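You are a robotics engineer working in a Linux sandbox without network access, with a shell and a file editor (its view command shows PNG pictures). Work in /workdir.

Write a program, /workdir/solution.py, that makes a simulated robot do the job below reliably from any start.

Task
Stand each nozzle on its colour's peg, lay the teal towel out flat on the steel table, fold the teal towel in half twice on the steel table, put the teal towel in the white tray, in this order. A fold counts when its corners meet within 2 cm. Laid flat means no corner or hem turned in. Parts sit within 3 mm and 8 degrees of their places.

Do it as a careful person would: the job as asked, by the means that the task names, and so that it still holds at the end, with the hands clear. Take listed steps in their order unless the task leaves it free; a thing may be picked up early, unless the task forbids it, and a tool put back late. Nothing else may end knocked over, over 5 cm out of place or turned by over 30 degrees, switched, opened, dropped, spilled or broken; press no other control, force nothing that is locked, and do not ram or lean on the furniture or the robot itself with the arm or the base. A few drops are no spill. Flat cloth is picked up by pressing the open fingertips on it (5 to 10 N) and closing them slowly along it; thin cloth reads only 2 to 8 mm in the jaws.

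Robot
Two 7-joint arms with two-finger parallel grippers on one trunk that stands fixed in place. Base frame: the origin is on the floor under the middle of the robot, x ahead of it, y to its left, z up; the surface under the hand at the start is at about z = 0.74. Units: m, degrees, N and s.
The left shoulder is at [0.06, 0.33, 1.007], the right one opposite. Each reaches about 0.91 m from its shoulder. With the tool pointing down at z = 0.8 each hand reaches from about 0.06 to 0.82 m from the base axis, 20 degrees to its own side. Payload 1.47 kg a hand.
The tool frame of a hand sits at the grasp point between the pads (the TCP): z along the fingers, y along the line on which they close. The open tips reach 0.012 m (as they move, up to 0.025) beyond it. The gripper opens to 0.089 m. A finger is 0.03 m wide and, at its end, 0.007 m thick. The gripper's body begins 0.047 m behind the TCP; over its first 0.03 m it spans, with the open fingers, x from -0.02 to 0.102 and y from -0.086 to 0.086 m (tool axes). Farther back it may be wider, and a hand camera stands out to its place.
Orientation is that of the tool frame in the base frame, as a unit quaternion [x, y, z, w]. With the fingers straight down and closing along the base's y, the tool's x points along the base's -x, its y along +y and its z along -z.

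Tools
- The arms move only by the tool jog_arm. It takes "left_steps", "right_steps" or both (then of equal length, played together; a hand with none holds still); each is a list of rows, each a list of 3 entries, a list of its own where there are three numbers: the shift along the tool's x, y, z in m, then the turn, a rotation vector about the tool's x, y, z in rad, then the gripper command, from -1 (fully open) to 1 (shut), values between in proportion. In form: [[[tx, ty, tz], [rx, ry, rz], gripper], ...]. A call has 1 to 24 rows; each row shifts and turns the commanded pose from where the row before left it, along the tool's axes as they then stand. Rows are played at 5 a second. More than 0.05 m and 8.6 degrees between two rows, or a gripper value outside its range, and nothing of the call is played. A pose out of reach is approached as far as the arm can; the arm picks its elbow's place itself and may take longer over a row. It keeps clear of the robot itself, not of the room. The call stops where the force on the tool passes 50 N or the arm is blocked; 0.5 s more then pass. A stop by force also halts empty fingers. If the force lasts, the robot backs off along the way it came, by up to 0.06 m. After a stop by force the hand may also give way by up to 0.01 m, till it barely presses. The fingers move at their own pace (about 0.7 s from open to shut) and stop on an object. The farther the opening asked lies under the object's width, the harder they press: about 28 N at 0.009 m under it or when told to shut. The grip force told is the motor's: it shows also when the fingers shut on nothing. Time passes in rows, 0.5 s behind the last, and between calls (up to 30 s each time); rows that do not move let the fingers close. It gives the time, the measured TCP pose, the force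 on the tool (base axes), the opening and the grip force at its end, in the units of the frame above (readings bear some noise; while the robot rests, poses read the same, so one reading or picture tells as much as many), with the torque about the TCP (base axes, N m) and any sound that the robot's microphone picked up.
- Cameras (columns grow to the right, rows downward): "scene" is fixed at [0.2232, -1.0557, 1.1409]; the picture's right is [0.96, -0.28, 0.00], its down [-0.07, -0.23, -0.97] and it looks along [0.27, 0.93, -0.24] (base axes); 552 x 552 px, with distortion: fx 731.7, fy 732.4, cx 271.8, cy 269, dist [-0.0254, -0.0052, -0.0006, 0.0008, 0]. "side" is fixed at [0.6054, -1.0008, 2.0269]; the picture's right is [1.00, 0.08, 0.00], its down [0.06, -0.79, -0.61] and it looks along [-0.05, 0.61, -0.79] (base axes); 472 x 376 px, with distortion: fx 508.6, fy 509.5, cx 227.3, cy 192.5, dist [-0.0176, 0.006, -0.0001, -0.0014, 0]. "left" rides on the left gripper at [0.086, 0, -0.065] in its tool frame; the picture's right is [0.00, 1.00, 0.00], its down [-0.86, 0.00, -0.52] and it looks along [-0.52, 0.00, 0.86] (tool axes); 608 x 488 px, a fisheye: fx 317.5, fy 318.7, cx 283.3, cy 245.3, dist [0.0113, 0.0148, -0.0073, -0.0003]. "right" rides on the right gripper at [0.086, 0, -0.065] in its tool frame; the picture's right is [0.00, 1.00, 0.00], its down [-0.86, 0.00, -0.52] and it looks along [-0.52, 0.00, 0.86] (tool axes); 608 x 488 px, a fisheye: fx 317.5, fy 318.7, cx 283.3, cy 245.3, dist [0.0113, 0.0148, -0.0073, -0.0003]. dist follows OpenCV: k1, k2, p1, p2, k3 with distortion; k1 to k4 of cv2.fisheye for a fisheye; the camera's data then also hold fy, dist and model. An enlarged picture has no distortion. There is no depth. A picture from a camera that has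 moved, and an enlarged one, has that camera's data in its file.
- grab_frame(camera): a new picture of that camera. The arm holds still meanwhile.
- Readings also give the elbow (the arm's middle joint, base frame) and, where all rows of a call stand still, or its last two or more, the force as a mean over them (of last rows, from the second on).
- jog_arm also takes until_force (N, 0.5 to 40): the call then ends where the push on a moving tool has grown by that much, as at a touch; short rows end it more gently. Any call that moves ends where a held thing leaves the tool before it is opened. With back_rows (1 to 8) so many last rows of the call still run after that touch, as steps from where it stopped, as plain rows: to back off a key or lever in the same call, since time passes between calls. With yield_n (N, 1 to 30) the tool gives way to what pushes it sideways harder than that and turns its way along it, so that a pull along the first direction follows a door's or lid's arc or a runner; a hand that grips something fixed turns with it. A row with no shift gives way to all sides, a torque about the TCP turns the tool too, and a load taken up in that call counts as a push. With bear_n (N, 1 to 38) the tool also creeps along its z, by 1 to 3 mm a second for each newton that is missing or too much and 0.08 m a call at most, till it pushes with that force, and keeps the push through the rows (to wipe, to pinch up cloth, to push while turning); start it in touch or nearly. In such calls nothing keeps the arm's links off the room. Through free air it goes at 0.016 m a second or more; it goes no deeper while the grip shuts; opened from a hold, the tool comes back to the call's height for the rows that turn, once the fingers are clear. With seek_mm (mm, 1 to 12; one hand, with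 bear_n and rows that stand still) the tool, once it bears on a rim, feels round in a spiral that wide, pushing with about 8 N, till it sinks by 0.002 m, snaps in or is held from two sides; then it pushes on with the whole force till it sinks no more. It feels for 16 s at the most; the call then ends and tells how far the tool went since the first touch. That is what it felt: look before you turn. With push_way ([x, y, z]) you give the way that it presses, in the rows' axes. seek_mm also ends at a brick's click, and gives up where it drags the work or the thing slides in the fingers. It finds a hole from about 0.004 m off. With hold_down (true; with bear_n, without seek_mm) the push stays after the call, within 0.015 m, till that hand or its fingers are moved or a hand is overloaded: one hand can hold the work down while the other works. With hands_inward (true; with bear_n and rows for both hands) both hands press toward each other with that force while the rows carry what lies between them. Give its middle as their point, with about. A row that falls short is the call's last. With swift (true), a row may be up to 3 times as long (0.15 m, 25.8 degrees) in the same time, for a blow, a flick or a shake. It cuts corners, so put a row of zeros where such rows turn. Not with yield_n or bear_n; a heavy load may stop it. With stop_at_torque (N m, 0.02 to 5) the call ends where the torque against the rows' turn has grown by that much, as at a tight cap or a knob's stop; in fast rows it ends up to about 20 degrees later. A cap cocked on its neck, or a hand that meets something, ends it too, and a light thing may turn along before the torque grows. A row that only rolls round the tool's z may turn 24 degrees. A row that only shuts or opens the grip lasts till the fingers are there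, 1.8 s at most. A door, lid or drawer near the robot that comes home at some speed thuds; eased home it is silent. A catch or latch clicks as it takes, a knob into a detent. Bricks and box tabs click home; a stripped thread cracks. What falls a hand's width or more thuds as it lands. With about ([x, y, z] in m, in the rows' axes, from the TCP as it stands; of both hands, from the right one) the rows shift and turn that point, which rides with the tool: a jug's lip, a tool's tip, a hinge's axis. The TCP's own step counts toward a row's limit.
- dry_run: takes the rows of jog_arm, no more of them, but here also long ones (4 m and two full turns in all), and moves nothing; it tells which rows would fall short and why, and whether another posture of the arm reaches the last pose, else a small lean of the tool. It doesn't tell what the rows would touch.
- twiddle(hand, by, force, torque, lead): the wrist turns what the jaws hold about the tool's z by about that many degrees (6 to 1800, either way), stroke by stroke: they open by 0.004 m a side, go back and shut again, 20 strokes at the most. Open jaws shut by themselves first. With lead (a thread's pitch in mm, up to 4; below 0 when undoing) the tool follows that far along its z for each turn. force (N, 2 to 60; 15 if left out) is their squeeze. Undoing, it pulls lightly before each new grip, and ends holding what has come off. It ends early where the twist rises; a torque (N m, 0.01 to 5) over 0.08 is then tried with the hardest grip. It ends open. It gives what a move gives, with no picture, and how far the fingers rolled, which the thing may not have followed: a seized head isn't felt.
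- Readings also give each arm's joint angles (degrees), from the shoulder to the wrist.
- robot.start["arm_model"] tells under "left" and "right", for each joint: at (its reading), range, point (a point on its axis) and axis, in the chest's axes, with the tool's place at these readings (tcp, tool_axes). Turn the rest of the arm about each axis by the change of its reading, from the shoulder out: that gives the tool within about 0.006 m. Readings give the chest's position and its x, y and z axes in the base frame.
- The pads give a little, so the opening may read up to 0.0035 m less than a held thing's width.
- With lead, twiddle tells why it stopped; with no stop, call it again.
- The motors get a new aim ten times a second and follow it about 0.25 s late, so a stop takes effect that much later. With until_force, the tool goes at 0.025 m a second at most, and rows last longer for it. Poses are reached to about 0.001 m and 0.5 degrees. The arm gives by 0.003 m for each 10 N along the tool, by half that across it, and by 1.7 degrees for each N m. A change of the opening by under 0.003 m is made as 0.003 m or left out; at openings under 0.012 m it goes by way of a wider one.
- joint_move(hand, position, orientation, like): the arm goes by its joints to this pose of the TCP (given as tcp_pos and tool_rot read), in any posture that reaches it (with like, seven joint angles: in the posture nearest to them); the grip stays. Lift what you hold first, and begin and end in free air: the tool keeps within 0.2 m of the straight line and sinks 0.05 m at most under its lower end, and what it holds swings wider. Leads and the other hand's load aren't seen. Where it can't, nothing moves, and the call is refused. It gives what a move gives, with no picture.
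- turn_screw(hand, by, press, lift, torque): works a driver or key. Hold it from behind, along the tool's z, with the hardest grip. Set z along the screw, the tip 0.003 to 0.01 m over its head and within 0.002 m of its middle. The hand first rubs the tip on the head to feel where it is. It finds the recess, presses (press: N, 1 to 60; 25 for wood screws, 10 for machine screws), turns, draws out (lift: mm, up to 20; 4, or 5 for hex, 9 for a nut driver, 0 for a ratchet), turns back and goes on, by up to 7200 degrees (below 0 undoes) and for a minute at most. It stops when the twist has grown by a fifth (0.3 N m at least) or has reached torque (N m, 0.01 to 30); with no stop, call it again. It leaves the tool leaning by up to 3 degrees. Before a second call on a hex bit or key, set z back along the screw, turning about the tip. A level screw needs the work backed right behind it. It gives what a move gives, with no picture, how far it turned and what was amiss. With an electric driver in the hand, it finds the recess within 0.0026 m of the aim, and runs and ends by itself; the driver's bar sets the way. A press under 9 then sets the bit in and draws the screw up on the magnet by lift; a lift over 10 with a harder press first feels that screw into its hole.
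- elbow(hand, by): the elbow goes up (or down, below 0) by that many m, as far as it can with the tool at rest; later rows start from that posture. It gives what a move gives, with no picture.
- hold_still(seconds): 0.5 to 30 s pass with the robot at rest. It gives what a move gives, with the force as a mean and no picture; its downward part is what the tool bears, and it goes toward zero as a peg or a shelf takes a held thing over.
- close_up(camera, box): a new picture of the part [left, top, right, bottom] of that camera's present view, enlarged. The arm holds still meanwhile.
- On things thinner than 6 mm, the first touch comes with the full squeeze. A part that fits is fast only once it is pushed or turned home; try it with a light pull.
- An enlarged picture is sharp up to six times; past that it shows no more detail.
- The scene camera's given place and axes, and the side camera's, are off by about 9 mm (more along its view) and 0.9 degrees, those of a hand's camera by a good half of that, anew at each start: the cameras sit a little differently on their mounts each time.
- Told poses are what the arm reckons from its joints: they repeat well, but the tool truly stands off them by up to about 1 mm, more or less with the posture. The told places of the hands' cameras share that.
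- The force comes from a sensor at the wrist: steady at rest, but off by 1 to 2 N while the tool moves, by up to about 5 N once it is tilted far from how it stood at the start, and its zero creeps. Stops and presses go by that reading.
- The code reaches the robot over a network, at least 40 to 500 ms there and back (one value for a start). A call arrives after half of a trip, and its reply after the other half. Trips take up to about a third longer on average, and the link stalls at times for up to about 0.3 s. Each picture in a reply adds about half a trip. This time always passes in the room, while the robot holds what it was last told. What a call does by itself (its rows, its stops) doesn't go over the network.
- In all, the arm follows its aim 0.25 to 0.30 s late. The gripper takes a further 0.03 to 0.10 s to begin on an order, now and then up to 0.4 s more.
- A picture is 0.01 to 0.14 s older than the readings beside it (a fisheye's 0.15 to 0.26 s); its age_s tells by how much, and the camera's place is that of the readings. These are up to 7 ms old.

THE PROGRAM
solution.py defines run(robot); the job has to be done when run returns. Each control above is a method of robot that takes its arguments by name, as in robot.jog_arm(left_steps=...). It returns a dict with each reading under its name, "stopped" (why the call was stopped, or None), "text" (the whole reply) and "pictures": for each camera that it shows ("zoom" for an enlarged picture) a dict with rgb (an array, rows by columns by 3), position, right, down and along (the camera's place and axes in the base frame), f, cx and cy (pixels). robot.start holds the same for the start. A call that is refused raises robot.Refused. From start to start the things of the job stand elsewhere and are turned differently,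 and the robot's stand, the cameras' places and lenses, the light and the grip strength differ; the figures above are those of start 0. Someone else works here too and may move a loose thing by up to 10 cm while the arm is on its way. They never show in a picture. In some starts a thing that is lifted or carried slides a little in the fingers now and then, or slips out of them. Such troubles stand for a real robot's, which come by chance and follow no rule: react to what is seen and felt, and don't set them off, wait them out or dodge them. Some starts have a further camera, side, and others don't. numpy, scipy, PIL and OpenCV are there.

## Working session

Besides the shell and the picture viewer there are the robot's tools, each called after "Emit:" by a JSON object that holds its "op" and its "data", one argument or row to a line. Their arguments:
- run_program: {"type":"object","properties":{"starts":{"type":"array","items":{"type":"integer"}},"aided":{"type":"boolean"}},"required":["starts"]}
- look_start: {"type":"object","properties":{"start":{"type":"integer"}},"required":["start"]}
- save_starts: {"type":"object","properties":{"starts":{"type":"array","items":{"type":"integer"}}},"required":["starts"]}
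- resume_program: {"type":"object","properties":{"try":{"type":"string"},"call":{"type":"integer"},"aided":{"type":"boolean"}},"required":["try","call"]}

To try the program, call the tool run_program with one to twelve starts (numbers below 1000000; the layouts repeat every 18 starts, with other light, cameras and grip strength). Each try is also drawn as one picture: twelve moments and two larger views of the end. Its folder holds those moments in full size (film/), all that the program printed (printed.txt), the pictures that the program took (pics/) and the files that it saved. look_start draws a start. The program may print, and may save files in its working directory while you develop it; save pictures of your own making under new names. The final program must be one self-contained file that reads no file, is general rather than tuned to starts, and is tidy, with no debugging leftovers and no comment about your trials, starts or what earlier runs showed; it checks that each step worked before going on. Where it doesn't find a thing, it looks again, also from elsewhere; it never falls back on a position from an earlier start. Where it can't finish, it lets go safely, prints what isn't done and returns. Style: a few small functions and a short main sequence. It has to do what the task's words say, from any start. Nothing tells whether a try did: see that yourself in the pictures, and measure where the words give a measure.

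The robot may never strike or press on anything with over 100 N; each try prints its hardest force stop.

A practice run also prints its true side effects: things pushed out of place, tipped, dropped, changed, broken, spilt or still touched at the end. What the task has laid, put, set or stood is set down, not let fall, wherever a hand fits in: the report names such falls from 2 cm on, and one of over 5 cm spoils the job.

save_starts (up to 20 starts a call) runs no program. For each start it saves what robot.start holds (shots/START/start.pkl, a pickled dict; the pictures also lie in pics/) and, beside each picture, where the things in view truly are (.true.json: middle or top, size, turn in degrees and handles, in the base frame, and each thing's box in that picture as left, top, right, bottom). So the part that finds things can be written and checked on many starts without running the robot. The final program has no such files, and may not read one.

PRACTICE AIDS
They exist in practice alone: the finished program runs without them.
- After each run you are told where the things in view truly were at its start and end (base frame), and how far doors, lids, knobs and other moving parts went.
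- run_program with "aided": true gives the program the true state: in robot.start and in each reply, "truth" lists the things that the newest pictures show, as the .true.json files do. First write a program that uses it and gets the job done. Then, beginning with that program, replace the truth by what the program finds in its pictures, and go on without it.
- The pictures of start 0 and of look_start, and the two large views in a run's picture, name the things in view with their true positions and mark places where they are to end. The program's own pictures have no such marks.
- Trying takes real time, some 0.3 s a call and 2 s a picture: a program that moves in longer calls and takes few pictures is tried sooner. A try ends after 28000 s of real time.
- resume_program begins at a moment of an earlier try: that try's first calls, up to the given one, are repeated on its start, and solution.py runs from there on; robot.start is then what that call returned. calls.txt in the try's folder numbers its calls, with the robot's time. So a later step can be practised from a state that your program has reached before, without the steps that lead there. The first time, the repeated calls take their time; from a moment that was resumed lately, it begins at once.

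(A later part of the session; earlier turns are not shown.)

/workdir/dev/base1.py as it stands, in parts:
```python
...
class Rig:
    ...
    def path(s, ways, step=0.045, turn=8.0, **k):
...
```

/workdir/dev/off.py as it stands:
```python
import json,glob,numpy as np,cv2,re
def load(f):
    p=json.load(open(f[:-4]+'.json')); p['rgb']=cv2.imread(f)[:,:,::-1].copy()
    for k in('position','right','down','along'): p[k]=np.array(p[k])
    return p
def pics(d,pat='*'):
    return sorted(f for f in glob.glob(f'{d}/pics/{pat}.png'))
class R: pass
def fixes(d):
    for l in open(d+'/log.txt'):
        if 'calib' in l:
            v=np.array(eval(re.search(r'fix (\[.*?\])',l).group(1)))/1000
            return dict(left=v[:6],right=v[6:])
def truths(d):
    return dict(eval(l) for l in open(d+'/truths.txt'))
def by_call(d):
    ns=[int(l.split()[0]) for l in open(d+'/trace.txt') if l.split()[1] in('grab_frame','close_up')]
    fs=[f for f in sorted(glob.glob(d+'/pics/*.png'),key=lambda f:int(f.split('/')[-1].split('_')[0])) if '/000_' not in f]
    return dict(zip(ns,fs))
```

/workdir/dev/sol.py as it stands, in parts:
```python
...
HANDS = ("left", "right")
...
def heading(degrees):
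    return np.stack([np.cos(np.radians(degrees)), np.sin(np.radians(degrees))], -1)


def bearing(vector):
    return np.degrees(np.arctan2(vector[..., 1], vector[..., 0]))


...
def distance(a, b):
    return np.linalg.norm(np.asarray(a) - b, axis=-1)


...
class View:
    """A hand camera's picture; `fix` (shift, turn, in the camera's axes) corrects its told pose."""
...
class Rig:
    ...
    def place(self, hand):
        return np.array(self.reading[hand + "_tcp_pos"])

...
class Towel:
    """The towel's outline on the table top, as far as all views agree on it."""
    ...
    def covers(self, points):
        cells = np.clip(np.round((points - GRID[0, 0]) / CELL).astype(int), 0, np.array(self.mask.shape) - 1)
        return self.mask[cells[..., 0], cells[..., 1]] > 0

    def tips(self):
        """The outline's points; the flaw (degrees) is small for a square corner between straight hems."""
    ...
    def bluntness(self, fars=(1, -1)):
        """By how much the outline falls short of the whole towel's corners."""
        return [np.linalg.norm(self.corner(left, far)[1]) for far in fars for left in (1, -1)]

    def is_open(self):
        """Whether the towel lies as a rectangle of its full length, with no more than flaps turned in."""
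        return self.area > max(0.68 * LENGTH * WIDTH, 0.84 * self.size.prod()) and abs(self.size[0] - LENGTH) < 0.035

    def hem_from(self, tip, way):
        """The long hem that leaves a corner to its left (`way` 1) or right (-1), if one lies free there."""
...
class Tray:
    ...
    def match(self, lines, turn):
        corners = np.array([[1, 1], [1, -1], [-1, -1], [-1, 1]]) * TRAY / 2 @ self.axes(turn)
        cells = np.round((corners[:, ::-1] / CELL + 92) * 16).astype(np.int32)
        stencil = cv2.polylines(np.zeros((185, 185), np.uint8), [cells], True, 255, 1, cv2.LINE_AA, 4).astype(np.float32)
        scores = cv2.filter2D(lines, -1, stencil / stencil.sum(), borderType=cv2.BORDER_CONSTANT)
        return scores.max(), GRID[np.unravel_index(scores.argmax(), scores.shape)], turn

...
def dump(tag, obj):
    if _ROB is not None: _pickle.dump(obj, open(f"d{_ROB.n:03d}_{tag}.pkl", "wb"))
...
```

View /workdir/pics/v.png

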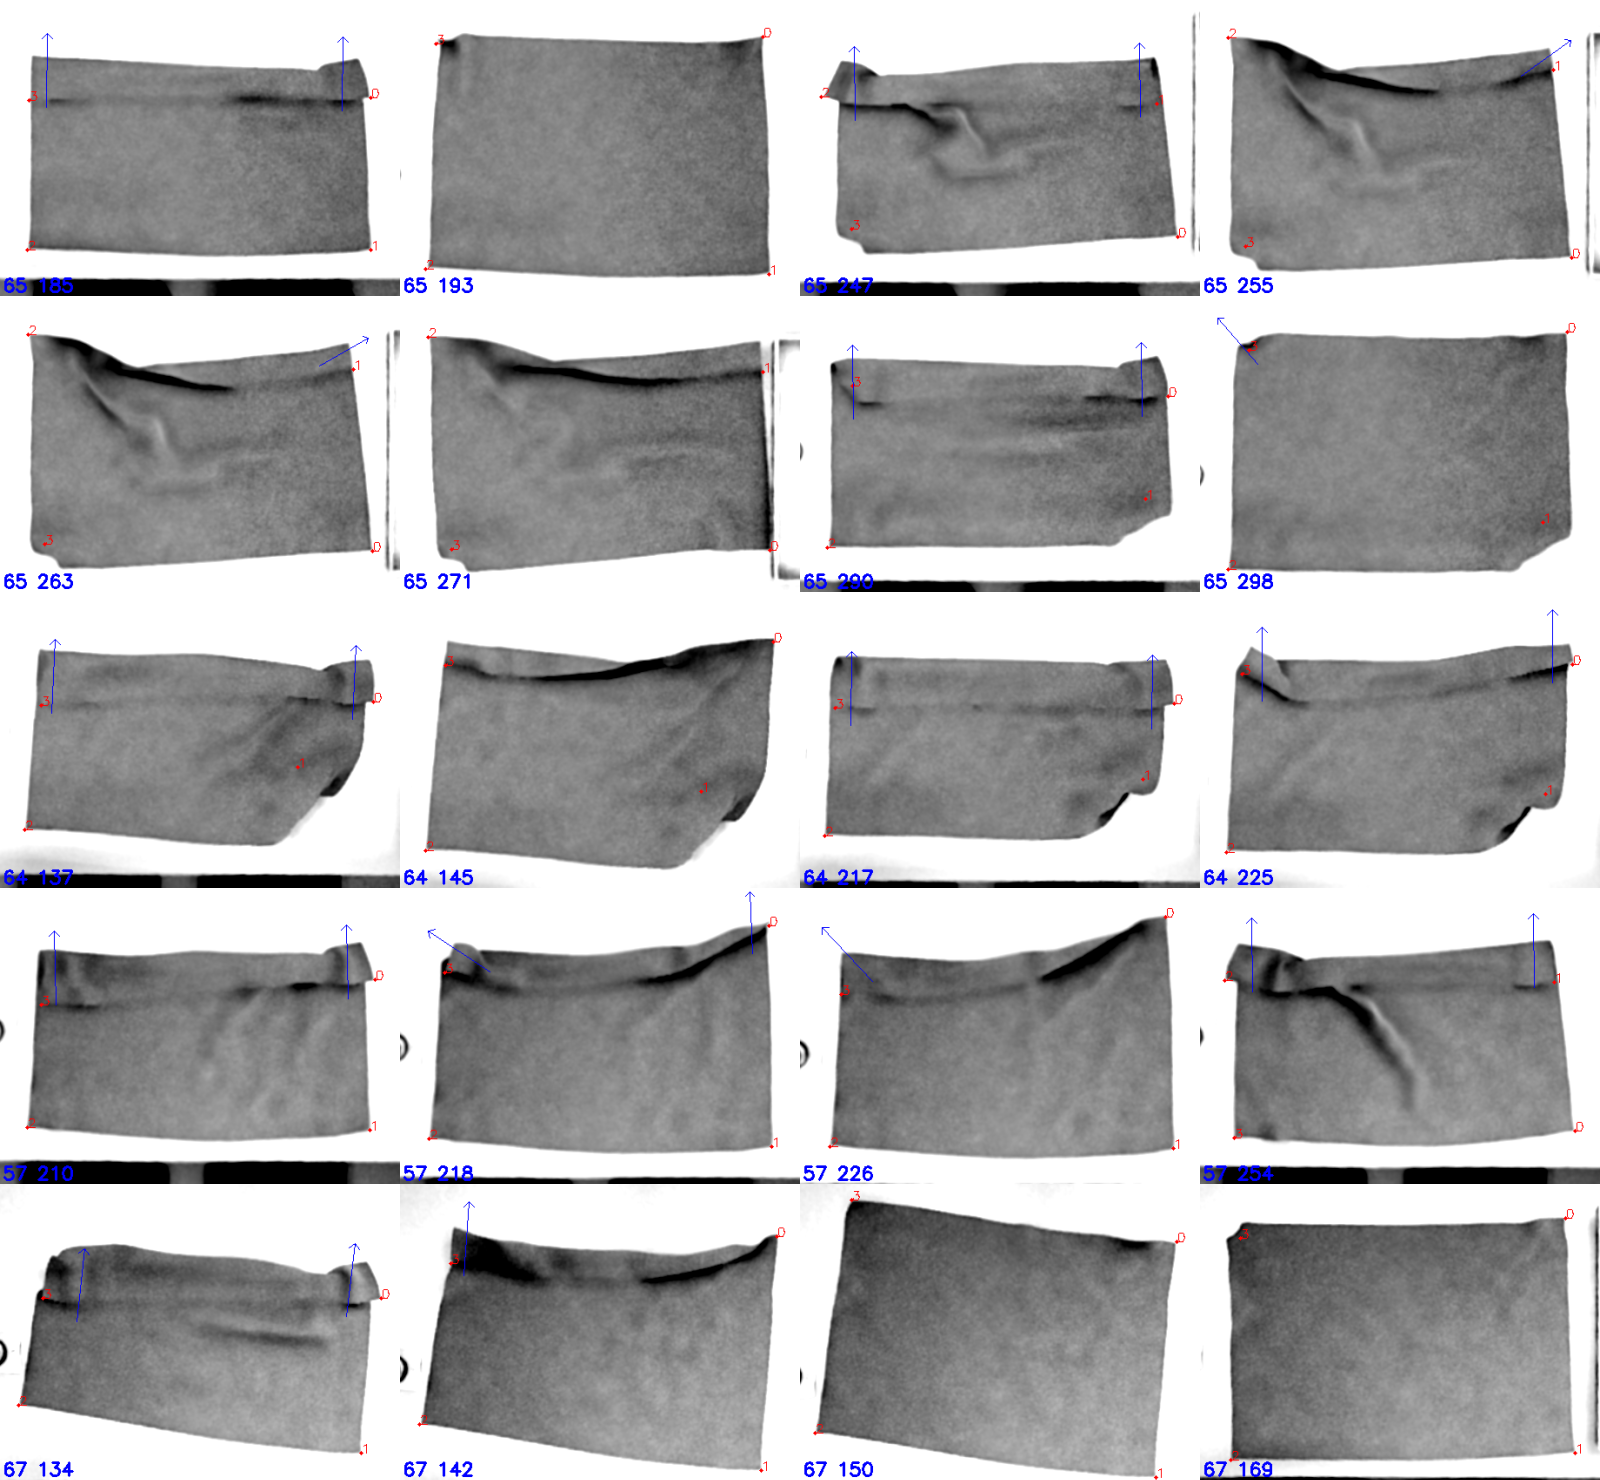

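```bash
cd /workdir/dev; cat > t25.py <<'EOF'
from sol import *
import off,re,glob,sys,pickle,os
def states():
    cache=pickle.load(open('states.pkl','rb')) if os.path.exists('states.pkl') else {}
    for d in sorted(glob.glob('/workdir/runs/*')):
        if int(d.split('/')[-1][:3])<19 or d in cache or not os.path.exists(d+'/truths.txt'): continue
        fx=off.fixes(d); cache[d]=[]
        if not fx: continue
        bc=off.by_call(d); tr=off.truths(d); last=None
        for l in open(d+'/log.txt'):
            m=re.match(r'\[(\d+) \d+s\] (SPREAD|FOLD1|FOLD2)',l)
            if ' first ' in l: last='diag'
            if ' hem ' in l: last='smooth' if ' hem 1' in l else 'flip'
            if ' plough ' in l: last='plough'
            if not m: continue
            n=int(m.group(1))
            if n-1 not in bc or n not in bc: continue
            tw=Towel([View(off.load(bc[k]),fx[h]) for k,h in zip((n-1,n),HANDS)]); tw.views=None
            t=[t for t in tr[n] if 'towel' in t['name']]
            if t: cache[d].append((d[-11:],n,m.group(2),last,tw.__dict__,np.array(t[0]['own_corners']),t[0]['lies_open']))
    pickle.dump(cache,open('states.pkl','wb'))
    for v in cache.values():
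        for s in v:
            tw=Towel.__new__(Towel); tw.__dict__.update(s[4]); yield (*s[:4],tw,*s[5:])
def line(points,outward):
    normals=heading(bearing(outward)+np.arange(-15,15.1,0.5))
    offsets=points@normals.T
    votes=np.exp(-((offsets[:,None]-offsets)/0.002)**2).sum(1)
    i,k=np.unravel_index(votes.argmax(),votes.shape)
    return normals[k],offsets[i,k]+0.001
def squared(tw,left,far):
    loc=(tw.outline-tw.centre)@np.array([left*tw.along,far*tw.across]).T
    q=tw.outline[(loc[:,0]>tw.size[0]/2-0.15)&(loc[:,1]>tw.size[1]/2-0.15)]
    (a,p),(b,r)=line(q,left*tw.along),line(q,far*tw.across)
    return np.linalg.solve([a,b],[p,r])
if __name__=='__main__':
    for name,n,tag,last,tw,c,o in states():
        if tag!='SPREAD' or o<0.95: continue
        P=np.array([squared(tw,l,f) for f in (1,-1) for l in (1,-1)])
        ch=[distance(tw.outline,p).min()*1000 for p in P]
        idx=[distance(c[:,:2],p).argmin() for p in P]
        err=[f"{distance(c[i,:2],p)*1000:.0f}"+(f"^{(c[i,2]-.74)*1000:.0f}" if c[i,2]>.748 else '') for i,p in zip(idx,P)]
        S=lambda X:[int(distance(X[i],X[j])*1000) for i,j in ((0,2),(1,3),(0,1),(2,3))]
        print(name[:3]+name[-2:],n,last[:2],o,'ch',np.round(ch).astype(int),'err',' '.join(err),'S',S(P),'T',S(c[idx]),'A',int(tw.area*1e4))
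EOF
python3 t25.py | sed 's/, / /g'
```

```text
01938 159 sm 0.98 ch [3 1 1 5] err 1 4 4 1 S [269 261 388 387] T [271 266 391 390] A 1042
01938 174 fl 0.95 ch [3 2 0 2] err 1 3 8 11^11 S [267 255 391 366] T [269 267 393 378] A 1014
02555 173 pl 0.98 ch [ 2 38  1  3] err 1 54^29 2 2 S [266 276 387 389] T [268 236 361 394] A 1039
02555 181 pl 0.98 ch [3 1 1 1] err 2 4^16 2 2 S [266 270 385 391] T [269 267 386 394] A 1050
02555 200 sm 0.99 ch [3 2 4 3] err 4 1 0 3 S [267 273 387 391] T [271 273 386 395] A 1056
02555 219 sm 0.98 ch [3 1 2 2] err 2 2 2 3 S [268 273 391 390] T [272 275 393 395] A 1063
02555 238 sm 1.0 ch [3 1 3 3] err 2 2 1 2 S [271 272 390 391] T [274 274 393 394] A 1064
02556 163 pl 0.97 ch [4 2 2 2] err 3 5^15 2 2 S [268 274 382 391] T [272 270 385 395] A 1049
02556 182 sm 0.97 ch [2 5 2 2] err 5 1 3 1 S [266 270 381 391] T [274 272 381 395] A 1032
02556 201 sm 0.97 ch [6 3 2 3] err 6 2 3 2 S [262 268 389 391] T [269 270 387 394] A 1035
02556 221 sm 0.98 ch [2 2 1 2] err 3 3 3 2 S [271 268 388 389] T [277 268 391 392] A 1050
02559 273 pl 0.98 ch [1 2 4 3] err 3 3 5 3 S [271 272 386 390] T [271 270 388 392] A 1059
02559 292 sm 0.98 ch [1 3 3 3] err 4 3 5 2 S [260 273 392 389] T [261 274 392 391] A 1053
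02559 300 pl 0.99 ch [3 3 6 4] err 3 3 7 2 S [268 273 391 388] T [265 274 390 390] A 1061
02559 308 pl 0.99 ch [2 5 6 3] err 3 2 6 2 S [268 273 390 386] T [267 274 390 389] A 1063
02559 327 sm 0.99 ch [3 4 3 3] err 3 2 5 2 S [271 273 394 388] T [272 274 394 390] A 1069
02563 194 pl 0.95 ch [9 2 2 2] err 6 57^29 2 1 S [275 200 396 360] T [269 256 376 361] A 943
02563 229 pl 0.97 ch [24  4  4  2] err 68 2 2 2 S [235 272 390 383] T [222 270 329 384] A 1027
02654 142 pl 0.97 ch [1 2 3 4] err 3^16 8 4 3 S [268 265 372 393] T [269 273 375 398] A 1030
02654 150 pl 0.97 ch [2 1 2 3] err 3^16 3 4 2 S [268 270 374 392] T [269 272 379 397] A 1037
02654 169 sm 0.98 ch [2 8 2 2] err 3 6 4 2 S [271 268 391 390] T [276 269 388 395] A 1048
02657 278 pl 0.95 ch [1 1 2 3] err 18 2 2 2 S [250 268 361 391] T [270 268 361 393] A 1007
02657 305 pl 0.96 ch [3 2 2 2] err 4 22 1 3 S [273 247 374 392] T [268 268 372 395] A 1030
02657 313 pl 0.97 ch [4 0 1 2] err 4 7^17 1 4 S [273 251 376 390] T [269 258 379 395] A 1038
02657 333 sm 0.99 ch [3 4 0 1] err 2 5 0 3 S [267 267 390 391] T [266 271 389 394] A 1052
02663 150 pl 0.98 ch [5 2 3 4] err 4 2 1 3 S [272 275 376 393] T [270 274 379 394] A 1054
02663 169 sm 0.98 ch [3 1 3 3] err 2 2 1 2 S [270 271 389 392] T [272 272 390 394] A 1060
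02664 233 pl 0.95 ch [ 1  2  3 51] err 3^10 5 2 66 S [271 262 378 381] T [270 204 378 372] A 1001
02664 277 sm 0.99 ch [3 2 2 2] err 1 1 2 2 S [273 270 390 391] T [274 270 392 396] A 1062
02665 193 pl 0.97 ch [8 1 2 3] err 11^17 7 4 1 S [267 265 369 389] T [259 273 376 395] A 1032
02665 212 sm 0.98 ch [3 3 2 3] err 33 2 4 2 S [273 270 347 388] T [259 272 323 394] A 1022
02665 220 pl 0.97 ch [28  2  1  4] err 57 5 5 1 S [270 268 377 389] T [258 273 326 394] A 1027
02665 228 pl 0.97 ch [27  3  2  4] err 58 2 5 2 S [268 272 377 388] T [256 273 325 393] A 1023
02665 298 pl 0.96 ch [15  1  2 39] err 25^18 3 3 65 S [271 272 378 394] T [253 220 366 366] A 1025
02665 306 pl 0.96 ch [ 4  2  3 37] err 6^16 3 4 63 S [267 271 378 393] T [266 220 377 366] A 1025
02665 325 sm 1.0 ch [2 5 2 2] err 4^15 2 2 5 S [271 268 388 393] T [268 273 385 396] A 1051
02667 150 pl 0.98 ch [7 3 2 4] err 3 3 4 3 S [269 270 377 389] T [271 272 377 395] A 1042
02667 169 sm 0.99 ch [15  4  2  4] err 23 2 2 3 S [271 268 390 391] T [255 270 374 396] A 1050
02671 265 pl 0.95 ch [3 2 1 5] err 3^9 1 6 6^15 S [265 269 383 352] T [266 264 381 355] A 1013
```

```bash
cd /workdir/dev; cat > t26.py <<'EOF'
from t25 import *
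def sq(tw,left,far):
    loc=(tw.outline-tw.centre)@np.array([left*tw.along,far*tw.across]).T
    q=tw.outline[(loc>tw.size/2-0.15).all(1)]
    (a,p),(b,r)=line(q,left*tw.along),line(q,far*tw.across)
    return np.linalg.solve([a,b],[p,r]),heading(bearing(a)+90*left*far)
def lack(tw,left,far):
    p,w=sq(tw,left,-far); t=p+0.272*w
    v=t-tw.outline[distance(tw.outline,t).argmin()]
    return v*(not tw.covers(t))
for name,n,tag,last,tw,c,o in states():
    if tag!='SPREAD' or not tw.is_open() or name[:3] not in('025','026'): continue
    P=np.array([sq(tw,l,f)[0] for f in (1,-1) for l in (1,-1)])
    ch=[distance(tw.outline,p).min()*1000 for p in P]
    idx=[distance(c[:,:2],p).argmin() for p in P]
    S=lambda X:[int(distance(X[i],X[j])*1000) for i,j in ((0,2),(1,3),(0,1),(2,3))]
    lk=[(lack(tw,l,1)@np.array([tw.across,l*tw.along]).T*1000).round().astype(int).tolist() for l in (1,-1)]
    if o>0.84: print(name[2]+name[-2:],n,last[:2],o,'ch',np.round(ch).astype(int).tolist(),'S',S(P),'T',S(c[idx]),'lack',lk,'old',(np.array(tw.bluntness([1]))*1000).round().astype(int).tolist())
EOF
python3 t26.py | sed 's/, / /g'
```

```text
555 173 pl 0.98 ch [2 38 1 3] S [266 276 387 389] T [268 236 361 394] lack [[7 4] [33 3]] old [2 31]
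555 181 pl 0.98 ch [3 1 1 1] S [266 270 385 391] T [269 267 386 394] lack [[7 2] [0 0]] old [2 6]
555 200 sm 0.99 ch [3 2 4 3] S [267 273 387 391] T [271 273 386 395] lack [[5 3] [0 0]] old [3 4]
555 219 sm 0.98 ch [3 1 2 2] S [268 273 391 390] T [272 275 393 395] lack [[4 0] [0 0]] old [1 2]
555 238 sm 1.0 ch [3 1 3 3] S [271 272 390 391] T [274 274 393 394] lack [[3 2] [0 0]] old [1 0]
556 163 pl 0.97 ch [4 2 2 2] S [268 274 382 391] T [272 270 385 395] lack [[5 4] [0 0]] old [11 1]
556 182 sm 0.97 ch [2 5 2 2] S [266 270 381 391] T [274 272 381 395] lack [[4 2] [4 2]] old [4 9]
556 201 sm 0.97 ch [6 3 2 3] S [262 268 389 391] T [269 270 387 394] lack [[9 6] [4 0]] old [7 5]
556 221 sm 0.98 ch [2 2 1 2] S [271 268 388 389] T [277 268 391 392] lack [[1 4] [6 0]] old [1 5]
559 265 pl 0.86 ch [1 3 4 3] S [236 236 377 392] T [240 212 379 394] lack [[30 6] [36 3]] old [27 26]
559 273 pl 0.98 ch [1 2 4 3] S [271 272 386 390] T [271 270 388 392] lack [[1 5] [1 -1]] old [6 1]
559 292 sm 0.98 ch [1 3 3 3] S [260 273 392 389] T [261 274 392 391] lack [[10 5] [2 1]] old [2 1]
559 300 pl 0.99 ch [3 3 6 4] S [268 273 391 388] T [265 274 390 390] lack [[6 2] [0 0]] old [4 1]
559 308 pl 0.99 ch [2 5 6 3] S [268 273 390 386] T [267 274 390 389] lack [[3 5] [3 2]] old [1 2]
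559 327 sm 0.99 ch [3 4 3 3] S [271 273 394 388] T [272 274 394 390] lack [[3 3] [1 2]] old [0 1]
560 275 pl 0.86 ch [12 9 3 12] S [198 279 398 385] T [145 258 388 370] lack [[69 27] [5 3]] old [69 1]
560 283 pl 0.87 ch [12 10 2 13] S [198 283 396 388] T [145 258 386 374] lack [[71 24] [0 2]] old [70 1]
563 161 pl 0.87 ch [7 10 2 2] S [266 227 387 383] T [270 188 381 383] lack [[13 7] [49 19]] old [15 34]
563 169 pl 0.85 ch [2 2 2 1] S [236 214 393 356] T [207 208 383 356] lack [[35 3] [52 27]] old [32 53]
563 181 fl 0.85 ch [2 2 2 2] S [236 211 392 357] T [207 205 382 357] lack [[35 2] [57 30]] old [32 55]
563 194 pl 0.95 ch [9 2 2 2] S [275 200 396 360] T [269 256 376 361] lack [[4 3] [67 27]] old [6 60]
563 221 pl 0.85 ch [1 2 4 3] S [216 247 384 392] T [174 249 387 394] lack [[47 -7] [18 2]] old [42 17]
563 229 pl 0.97 ch [24 4 4 2] S [235 272 390 383] T [222 270 329 384] lack [[27 34] [2 10]] old [44 5]
563 264 pl 0.87 ch [4 2 2 3] S [247 237 385 395] T [244 207 382 397] lack [[19 6] [29 -2]] old [18 24]
563 292 pl 0.85 ch [0 1 2 2] S [238 227 378 394] T [204 192 386 396] lack [[34 5] [43 2]] old [33 33]
571 146 pl 0.85 ch [5 3 13 1] S [250 267 350 392] T [242 273 349 378] lack [[29 23] [4 7]] old [41 6]
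654 142 pl 0.97 ch [1 2 3 4] S [268 265 372 393] T [269 273 375 398] lack [[3 2] [2 4]] old [2 16]
654 150 pl 0.97 ch [2 1 2 3] S [268 270 374 392] T [269 272 379 397] lack [[5 2] [2 4]] old [3 12]
654 169 sm 0.98 ch [2 8 2 2] S [271 268 391 390] T [276 269 388 395] lack [[1 2] [4 4]] old [1 8]
657 226 pl 0.86 ch [2 3 2 5] S [221 260 374 392] T [175 266 383 395] lack [[51 -5] [7 8]] old [34 6]
657 234 pl 0.86 ch [3 1 2 5] S [221 262 375 392] T [172 266 384 394] lack [[51 1] [5 7]] old [37 4]
657 262 pl 0.93 ch [2 10 2 3] S [251 274 358 391] T [270 260 361 393] lack [[7 5] [8 9]] old [11 24]
657 270 pl 0.94 ch [1 2 2 3] S [251 269 358 392] T [270 267 360 393] lack [[7 6] [4 6]] old [11 23]
657 278 pl 0.95 ch [1 1 2 3] S [250 268 361 391] T [270 268 361 393] lack [[7 5] [3 5]] old [10 21]
657 305 pl 0.96 ch [3 2 2 2] S [273 247 374 392] T [268 268 372 395] lack [[2 1] [16 4]] old [2 17]
657 313 pl 0.97 ch [4 0 1 2] S [273 251 376 390] T [269 258 379 395] lack [[3 1] [19 7]] old [3 13]
657 333 sm 0.99 ch [3 4 0 1] S [267 267 390 391] T [266 271 389 394] lack [[7 -1] [7 6]] old [2 3]
660 211 pl 0.93 ch [4 0 3 16] S [269 265 359 392] T [267 248 363 376] lack [[6 5] [6 -2]] old [23 8]
660 219 pl 0.93 ch [1 1 4 15] S [270 265 359 391] T [268 248 366 376] lack [[2 1] [4 -4]] old [21 8]
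660 227 pl 0.93 ch [1 0 3 15] S [270 265 357 391] T [269 248 365 376] lack [[2 3] [6 -1]] old [23 8]
663 142 pl 0.86 ch [2 1 3 4] S [237 260 377 391] T [212 254 382 393] lack [[36 5] [13 5]] old [22 15]
663 150 pl 0.98 ch [5 2 3 4] S [272 275 376 393] T [270 274 379 394] lack [[4 2] [1 4]] old [6 9]
663 169 sm 0.98 ch [3 1 3 3] S [270 271 389 392] T [272 272 390 394] lack [[3 2] [1 3]] old [1 4]
664 233 pl 0.95 ch [1 2 3 51] S [271 262 378 381] T [270 204 378 372] lack [[1 2] [9 13]] old [10 6]
664 255 sm 0.87 ch [2 1 2 63] S [273 272 380 348] T [274 197 389 286] lack [[0 0] [0 0]] old [3 5]
664 258 pl 0.87 ch [2 1 2 62] S [272 268 379 350] T [274 197 389 286] lack [[0 0] [3 0]] old [3 5]
664 277 sm 0.99 ch [3 2 2 2] S [273 270 390 391] T [274 270 392 396] lack [[0 0] [3 -1]] old [2 1]
665 193 pl 0.97 ch [8 1 2 3] S [267 265 369 389] T [259 273 376 395] lack [[13 9] [1 6]] old [13 11]
665 212 sm 0.98 ch [3 3 2 3] S [273 270 347 388] T [259 272 323 394] lack [[11 36] [2 6]] old [37 7]
665 220 pl 0.97 ch [28 2 1 4] S [270 268 377 389] T [258 273 326 394] lack [[14 34] [0 4]] old [36 5]
665 228 pl 0.97 ch [27 3 2 4] S [268 272 377 388] T [256 273 325 393] lack [[12 34] [1 3]] old [38 5]
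665 255 pl 0.86 ch [1 2 23 3] S [251 238 363 391] T [240 217 375 375] lack [[6 0] [34 1]] old [8 31]
665 263 pl 0.85 ch [1 2 21 3] S [267 235 364 392] T [241 210 376 376] lack [[5 1] [34 1]] old [7 30]
665 271 pl 0.86 ch [6 2 21 3] S [276 237 378 382] T [245 205 387 366] lack [[1 8] [36 3]] old [6 19]
665 298 pl 0.96 ch [15 1 2 39] S [271 272 378 394] T [253 220 366 366] lack [[15 6] [0 0]] old [17 6]
665 306 pl 0.96 ch [4 2 3 37] S [267 271 378 393] T [266 220 377 366] lack [[5 5] [0 4]] old [10 7]
665 325 sm 1.0 ch [2 5 2 2] S [271 268 388 393] T [268 273 385 396] lack [[2 1] [6 5]] old [2 7]
666 142 pl 0.87 ch [2 2 2 3] S [238 258 374 392] T [208 259 375 397] lack [[33 6] [15 5]] old [27 14]
666 150 pl 0.87 ch [2 1 3 4] S [238 259 375 392] T [209 261 378 396] lack [[34 2] [12 4]] old [24 12]
666 158 pl 0.87 ch [3 1 2 4] S [239 259 376 392] T [210 260 379 396] lack [[32 8] [14 5]] old [24 14]
666 185 pl 0.88 ch [2 1 3 3] S [273 235 370 393] T [272 201 377 393] lack [[1 6] [36 -5]] old [1 29]
666 193 pl 0.88 ch [2 1 4 3] S [273 234 369 393] T [272 200 376 393] lack [[0 6] [36 -3]] old [1 29]
666 201 pl 0.88 ch [2 1 3 3] S [273 234 368 392] T [272 200 376 393] lack [[1 8] [36 -3]] old [1 29]
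667 142 pl 0.85 ch [1 1 1 3] S [216 264 371 391] T [188 269 376 396] lack [[54 5] [4 4]] old [37 6]
667 150 pl 0.98 ch [7 3 2 4] S [269 270 377 389] T [271 272 377 395] lack [[6 9] [2 4]] old [8 12]
667 169 sm 0.99 ch [15 4 2 4] S [271 268 390 391] T [255 270 374 396] lack [[7 13] [4 4]] old [12 6]
671 265 pl 0.95 ch [3 2 1 5] S [265 269 383 352] T [266 264 381 355] lack [[5 18] [3 8]] old [6 6]
671 284 sm 0.93 ch [14 2 4 3] S [268 270 382 358] T [254 267 385 325] lack [[4 -1] [3 3]] old [15 3]
671 292 pl 0.94 ch [8 3 2 2] S [270 269 391 357] T [264 268 391 325] lack [[4 -1] [1 2]] old [4 2]
671 311 sm 0.92 ch [21 2 4 2] S [271 269 368 358] T [252 271 358 325] lack [[3 -1] [1 7]] old [27 16]
```

```bash
cd /workdir/dev; cat > t27.py <<'EOF'
from t25 import *
S=list(states())
for k,(name,n,tag,last,tw,c,o) in enumerate(S):
    if tag!='SPREAD' or last!='diag': continue
    nxt=S[k+1] if k+1<len(S) and S[k+1][0]==name and S[k+1][3]=='flip' else None
    L=[l for l in open('/workdir/runs/'+name+'/log.txt') if l.startswith(f'[{n} ') and ' hem ' in l]
    used=L and re.findall(r'\[(\d),',L[0])
    hs=[]
    for tip in tw.tips():
        for way in (1,-1):
            h=tw.hem_from(tip,way)
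            if h and h.inward[0]>0: hs.append(f"{distance(c[:,:2],h.left).argmin()}{distance(c[:,:2],h.right).argmin()}:f{h.flaw:.0f},x{(tip.place[0]-tw.outline[:,0].min())*1000:.0f},l{distance(h.left,h.right)*1000:.0f}")
    print(name[1:3]+name[-2:],n,o,f'A{tw.area/0.106:.2f}',(tw.size*1000).astype(int),' '.join(hs),'used',''.join(used or ''),'->',nxt and nxt[6],'OPEN' if nxt and nxt[4].is_open() else '')
print()
print(sorted((round(tw.area/tw.size.prod(),2),round(tw.area/.106,2),int(tw.size[0]*1000),name[1:3]+name[-2:],n) for name,n,tag,last,tw,c,o in S if tag=='SPREAD' and last!='diag' and 0.62<o<0.9 and tw.area/tw.size.prod()<0.88))
EOF
python3 t27.py | sed 's/np.float64//g; s/, / /g'
```

```text
1927 101 0.39 A0.38 [359 154]  used  -> None 
1927 115 0.39 A0.38 [363 153]  used  -> None 
1927 147 0.23 A0.20 [347  88] 20:f36,x9,l323 used 20 -> 0.51 
1927 226 0.5 A0.49 [415 198] 30:f21,x1,l365 21:f36,x20,l314 used 30 -> 0.44 
1927 317 0.26 A0.24 [261 153]  used  -> None 
1937 121 0.41 A0.39 [367 172]  used  -> None 
1937 134 0.41 A0.39 [365 177]  used  -> None 
1937 166 0.53 A0.52 [421 227] 21:f26,x0,l365 used 21 -> 0.61 
1937 221 0.5 A0.48 [410 216] 21:f19,x1,l378 used 21 -> 0.48 
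1937 267 0.59 A0.58 [457 222] 21:f31,x1,l360 used 21 -> 0.2 
1937 324 0.49 A0.48 [371 208] 30:f28,x33,l352 21:f25,x0,l357 used 21 -> 0.5 
1938 113 0.53 A0.52 [442 193] 30:f32,x1,l382 used 30 -> 0.92 OPEN
1939 98 0.3 A0.27 [292 147]  used  -> None 
1939 133 0.3 A0.27 [289 173]  used  -> None 
1939 164 0.52 A0.51 [333 246]  used  -> None 
1939 177 0.54 A0.52 [330 255]  used  -> None 
1939 209 0.55 A0.53 [344 234]  used  -> None 
1939 231 0.26 A0.23 [244 138]  used  -> None 
1939 253 0.2 A0.18 [219 125]  used  -> None 
1939 275 0.19 A0.18 [176 147]  used  -> None 
1939 297 0.2 A0.17 [164 141]  used  -> None 
1939 329 0.46 A0.46 [343 190] 30:f20,x0,l327 used 30 -> None 
1941 97 0.29 A0.27 [243 158]  used  -> None 
1941 119 0.31 A0.29 [275 156]  used  -> None 
1941 153 0.61 A0.60 [416 242] 03:f39,x152,l330 used 03 -> 0.24 
1941 191 0.25 A0.23 [258 127]  used  -> None 
1941 222 0.69 A0.68 [385 225] 12:f15,x54,l371 used 12 -> 0.66 
1941 258 0.39 A0.38 [335 183]  used  -> None 
1941 271 0.39 A0.37 [335 185]  used  -> None 
1941 294 0.26 A0.24 [199 172]  used  -> None 
1942 98 0.32 A0.29 [252 170]  used  -> None 
1942 130 0.45 A0.44 [381 195] 30:f34,x1,l323 used 30 -> 0.87 OPEN
1942 215 0.21 A0.19 [175 159]  used  -> None 
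1942 237 0.19 A0.17 [216 116]  used  -> None 
1942 259 0.2 A0.18 [238 139]  used  -> None 
1942 281 0.16 A0.14 [151 143]  used  -> None 
1942 303 0.18 A0.15 [199 119]  used  -> None 
1943 121 0.34 A0.32 [319 175]  used  -> None 
1943 153 0.51 A0.50 [400 201] 12:f27,x0,l332 used 12 -> 0.67 
1943 222 0.55 A0.54 [408 241] 12:f20,x0,l372 used 12 -> 0.89 OPEN
1943 325 0.31 A0.27 [280 171]  used  -> None 
1943 346 0.21 A0.17 [218 141]  used  -> None 
1945 95 0.28 A0.26 [211 166]  used  -> None 
1945 117 0.29 A0.28 [288 155]  used  -> None 
1945 139 0.22 A0.19 [189 150]  used  -> None 
1945 145 0.22 A0.19 [191 148]  used  -> None 
1945 167 0.23 A0.21 [239 154]  used  -> None 
1945 189 0.23 A0.22 [229 151]  used  -> None 
1945 211 0.27 A0.26 [229 170]  used  -> None 
1945 233 0.26 A0.25 [192 189]  used  -> None 
1945 267 0.42 A0.40 [323 263]  used  -> None 
1945 288 0.19 A0.17 [221 111]  used  -> None 
1949 95 0.34 A0.31 [300 147]  used  -> None 
1949 138 0.51 A0.51 [378 208] 30:f23,x21,l356 21:f31,x0,l314 used 30 -> 0.52 
1949 185 0.26 A0.23 [378 124]  used  -> None 
1949 216 0.5 A0.49 [386 206] 20:f36,x65,l335 used 20 -> 0.55 
1949 271 0.28 A0.26 [287 150]  used  -> None 
1949 284 0.28 A0.25 [289 149]  used  -> None 
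1949 316 0.39 A0.37 [398 171]  used  -> None 
1949 348 0.43 A0.40 [370 192]  used  -> None 
1953 125 0.18 A0.16 [191 118]  used  -> None 
1953 148 0.24 A0.23 [239 154]  used  -> None 
1953 180 0.58 A0.56 [470 209] 30:f20,x1,l378 used 30 -> 0.57 
1953 217 0.24 A0.21 [216 164]  used  -> None 
1953 248 0.44 A0.42 [388 167] 21:f21,x1,l346 used 21 -> 0.43 
1953 356 0.46 A0.45 [413 210] 30:f52,x1,l327 used 30 -> None 
2555 122 0.57 A0.57 [423 219] 30:f17,x1,l378 used 30 -> 0.74 OPEN
2556 117 0.51 A0.50 [430 204] 30:f17,x1,l375 used 30 -> 0.77 OPEN
2557 122 0.58 A0.57 [432 244] 30:f18,x1,l360 used 30 -> 0.76 OPEN
2557 193 0.48 A0.46 [449 198] 30:f22,x1,l343 30:f35,x174,l344 used 30 -> 0.48 
2557 258 0.64 A0.62 [398 265] 21:f5,x1,l383 21:f16,x204,l384 used 21 -> 0.77 OPEN
2557 329 0.56 A0.54 [461 208] 30:f19,x1,l389 21:f23,x21,l366 30:f29,x191,l388 used  -> None 
2558 115 0.52 A0.51 [351 266] 21:f15,x1,l343 used 21 -> 0.62 
2558 154 0.27 A0.25 [261 161]  used  -> None 
2558 188 0.46 A0.46 [362 187]  used  -> None 
2558 221 0.56 A0.56 [427 223]  used  -> None 
2558 254 0.39 A0.37 [444 153] 30:f22,x1,l353 used 30 -> 0.62 
2559 115 0.59 A0.58 [439 238] 30:f27,x0,l352 used 30 -> 0.62 
2559 167 0.61 A0.60 [401 274] 21:f9,x2,l372 used 21 -> 0.76 OPEN
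2559 238 0.58 A0.58 [387 258] 21:f8,x0,l376 used 21 -> 0.79 OPEN
2560 117 0.61 A0.60 [415 270] 30:f11,x1,l380 used 30 -> 0.79 OPEN
2560 210 0.47 A0.45 [462 191] 30:f17,x0,l384 used 30 -> 0.78 OPEN
2561 115 0.39 A0.37 [421 171] 30:f21,x1,l328 used 30 -> 0.68 
2561 185 0.55 A0.54 [424 209] 21:f21,x1,l367 used 21 -> 0.43 
2561 237 0.73 A0.72 [386 233] 30:f21,x13,l328 used 30 -> 0.7 OPEN
2561 301 0.52 A0.51 [388 218]  used  -> None 
2563 115 0.6 A0.60 [407 271] 30:f14,x0,l369 30:f20,x195,l365 used 30 -> 0.7 OPEN
2564 116 0.58 A0.58 [436 243] 30:f27,x0,l366 used 30 -> 0.73 OPEN
2564 185 0.52 A0.50 [426 217] 30:f23,x0,l352 used 30 -> 0.74 OPEN
2564 256 0.59 A0.58 [438 242] 30:f18,x1,l357 used 30 -> 0.7 OPEN
2564 325 0.55 A0.53 [405 206] 30:f34,x0,l327 21:f34,x3,l322 used  -> None 
2571 106 0.3 A0.30 [243 185]  used  -> None 
2571 138 0.81 A0.82 [391 253] 12:f9,x1,l388 used  -> None 
2571 215 0.57 A0.55 [474 193] 03:f16,x7,l385 used 03 -> 0.36 
2571 269 0.66 A0.65 [395 261] 03:f4,x1,l388 03:f7,x193,l388 used 03 -> 0.71 OPEN
2654 115 0.6 A0.59 [407 269] 30:f12,x1,l373 used 30 -> 0.79 OPEN
2657 117 0.6 A0.58 [455 232] 21:f29,x1,l338 used 21 -> 0.43 
2657 190 0.56 A0.55 [428 230] 30:f16,x1,l377 used 30 -> 0.77 OPEN
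2658 117 0.3 A0.28 [404 138] 31:f37,x61,l404 used 31 -> 0.32 
2658 207 0.58 A0.57 [434 233] 30:f36,x0,l328 30:f42,x209,l331 used 30 -> 0.55 
2658 299 0.52 A0.51 [419 211] 21:f19,x1,l328 used  -> None 
2660 120 0.57 A0.57 [432 240] 30:f34,x0,l341 used 30 -> 0.58 
2660 172 0.59 A0.57 [454 223] 30:f31,x0,l358 used 30 -> 0.6 
2660 289 0.5 A0.48 [402 161] 31:f27,x0,l341 used 31 -> 0.48 
2661 116 0.34 A0.32 [426 174]  used  -> None 
2661 150 0.53 A0.52 [462 206] 30:f28,x1,l333 21:f25,x15,l354 used 21 -> 0.41 
2661 202 0.55 A0.54 [411 237] 21:f31,x0,l328 used 21 -> 0.39 
2661 274 0.58 A0.56 [462 228] 30:f23,x1,l358 used 30 -> 0.75 OPEN
2662 209 0.59 A0.59 [439 249] 30:f19,x1,l373 used 30 -> 0.68 
2662 280 0.53 A0.52 [408 206] 21:f25,x1,l345 30:f34,x8,l339 used 21 -> 0.41 
2662 364 0.64 A0.63 [411 238] 21:f7,x1,l390 21:f16,x120,l389 used  -> None 
2663 115 0.61 A0.61 [407 268] 30:f12,x1,l389 used 30 -> 0.76 OPEN
2664 118 0.62 A0.62 [403 266] 30:f8,x1,l386 30:f20,x209,l321 used 30 -> 0.71 OPEN
2664 198 0.6 A0.59 [450 242] 30:f14,x1,l384 used 30 -> 0.71 OPEN
2665 166 0.61 A0.60 [395 270] 30:f7,x1,l375 30:f14,x204,l378 used 30 -> 0.79 OPEN
2666 115 0.63 A0.63 [389 269] 30:f7,x1,l379 used 30 -> 0.76 OPEN
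2666 253 0.59 A0.58 [364 277] 21:f15,x1,l344 21:f17,x201,l344 used 21 -> 0.65 
2666 305 0.53 A0.52 [399 219] 30:f14,x0,l382 used 30 -> 0.77 OPEN
2667 115 0.6 A0.60 [414 268] 30:f8,x0,l382 30:f19,x209,l382 used 30 -> 0.74 OPEN
2671 140 0.26 A0.25 [204 189]  used  -> None 
2671 152 0.25 A0.25 [207 180]  used  -> None 
2671 186 0.55 A0.54 [402 229] 03:f27,x1,l340 used 03 -> 0.59 
2671 257 0.79 A0.79 [393 240] 03:f13,x2,l383 03:f13,x37,l350 used  -> None 

[((0.79) (0.64) 356 '1943' 191) ((0.79) (0.67) 370 '1943' 176) ((0.8) (0.64) 386 '2671' 224) ((0.81) (0.64) 375 '2662' 247) ((0.82) (0.82) 392 '2666' 340) ((0.83) (0.67) 392 '2666' 220) ((0.84) (0.65) 368 '2666' 272) ((0.84) (0.65) 373 '1941' 237) ((0.84) (0.81) 393 '2666' 332) ((0.84) (0.82) 388 '2664' 145) ((0.84) (0.85) 394 '2657' 234) ((0.85) (0.84) 391 '2667' 142) ((0.85) (0.84) 392 '2665' 263) ((0.85) (0.85) 397 '2657' 226) ((0.85) (0.87) 396 '2666' 193) ((0.86) (0.7) 391 '2564' 275) ((0.86) (0.72) 400 '2571' 288) ((0.86) (0.82) 394 '2560' 144) ((0.86) (0.84) 390 '2665' 255) ((0.86) (0.84) 399 '2560' 242) ((0.86) (0.85) 394 '2560' 250) ((0.86) (0.86) 391 '2571' 146) ((0.86) (0.88) 394 '2560' 283) ((0.86) (0.88) 395 '2666' 185) ((0.86) (0.88) 396 '2560' 275) ((0.86) (0.88) 396 '2666' 201) ((0.87) (0.69) 383 '2560' 176) ((0.87) (0.83) 394 '2563' 256) ((0.87) (0.83) 396 '2657' 218) ((0.88) (0.78) 394 '2664' 225) ((0.88) (0.88) 386 '2664' 255) ((0.88) (0.88) 386 '2664' 258)]
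```

```bash
cd /workdir; for d in runs/02[0-5]*; do echo -n "$d:$(ls $d/pics/*zoom.png 2>/dev/null | wc -l) "; done; echo; grep -n -E "hem|lifted|SPREAD" runs/025_start56/log.txt | cut -c1-110 | tail -16; grep close_up runs/025_start56/trace.txt | cut -d' ' -f1 | tr '\n' ' '
```

```text
runs/020_start48:10 runs/021_start48:2 runs/022_start48:1 runs/023_start48:0 runs/024_start48:13 runs/025_start54:0 runs/025_start55:0 runs/025_start56:0 runs/025_start57:0 runs/025_start58:0 runs/025_start59:0 runs/025_start60:0 runs/025_start61:0 runs/025_start62:0 runs/025_start63:0 runs/025_start64:0 runs/025_start71:0 
72:[136 240s] hem -1 [[2,0.038],[1,0.04]] 0 0.032 5
77:[143 254s]   lifted [0.0023,0.0023]
79:[155 275s] SPREAD sides 172 177 | 392 396 | 435 426 z[2, 5, 1, 1] open 0.8 err 2:90^1 1:96^5 3:6^1 0:6^2 | 
82:[163 290s] SPREAD sides 270 272 | 385 395 | 474 476 z[2, 15, 1, 1] open 0.97 err 2:8^1 1:2^15 3:7^1 0:1^2 |
85:[163 290s] hem 1 [[2,0.039],[1,0.035]] 0.012 0.032 11
90:[170 303s]   lifted [0.0023,0.0023]
92:[182 325s] SPREAD sides 272 274 | 381 395 | 478 471 z[3, 1, 1, 1] open 0.97 err 2:6^1 1:8^1 3:5^1 0:4^3 | s
95:[182 325s] hem 1 [[2,0.04],[1,0.035]] 0 0.032 9
100:[189 339s]   lifted [0.0028,0.0023]
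102:[201 360s] SPREAD sides 270 269 | 387 394 | 474 475 z[3, 1, 2, 1] open 0.97 err 2:5^2 1:1^1 3:6^1 0:4^3 | 
105:[201 360s] hem 1 [[2,0.037],[1,0.038]] 0.012 0.032 6
110:[208 374s]   lifted [0.0023,0.0023]
113:[221 396s] SPREAD sides 268 277 | 391 392 | 480 475 z[5, 1, 1, 1] open 0.98 err 2:5^1 1:3^1 3:2^1 0:8^5 | 
118:[228 420s]   lifted [0.0023,0.0023]
124:[242 453s]   lifted [0.0044]
134:[273 508s]   lifted [0.0044]
```

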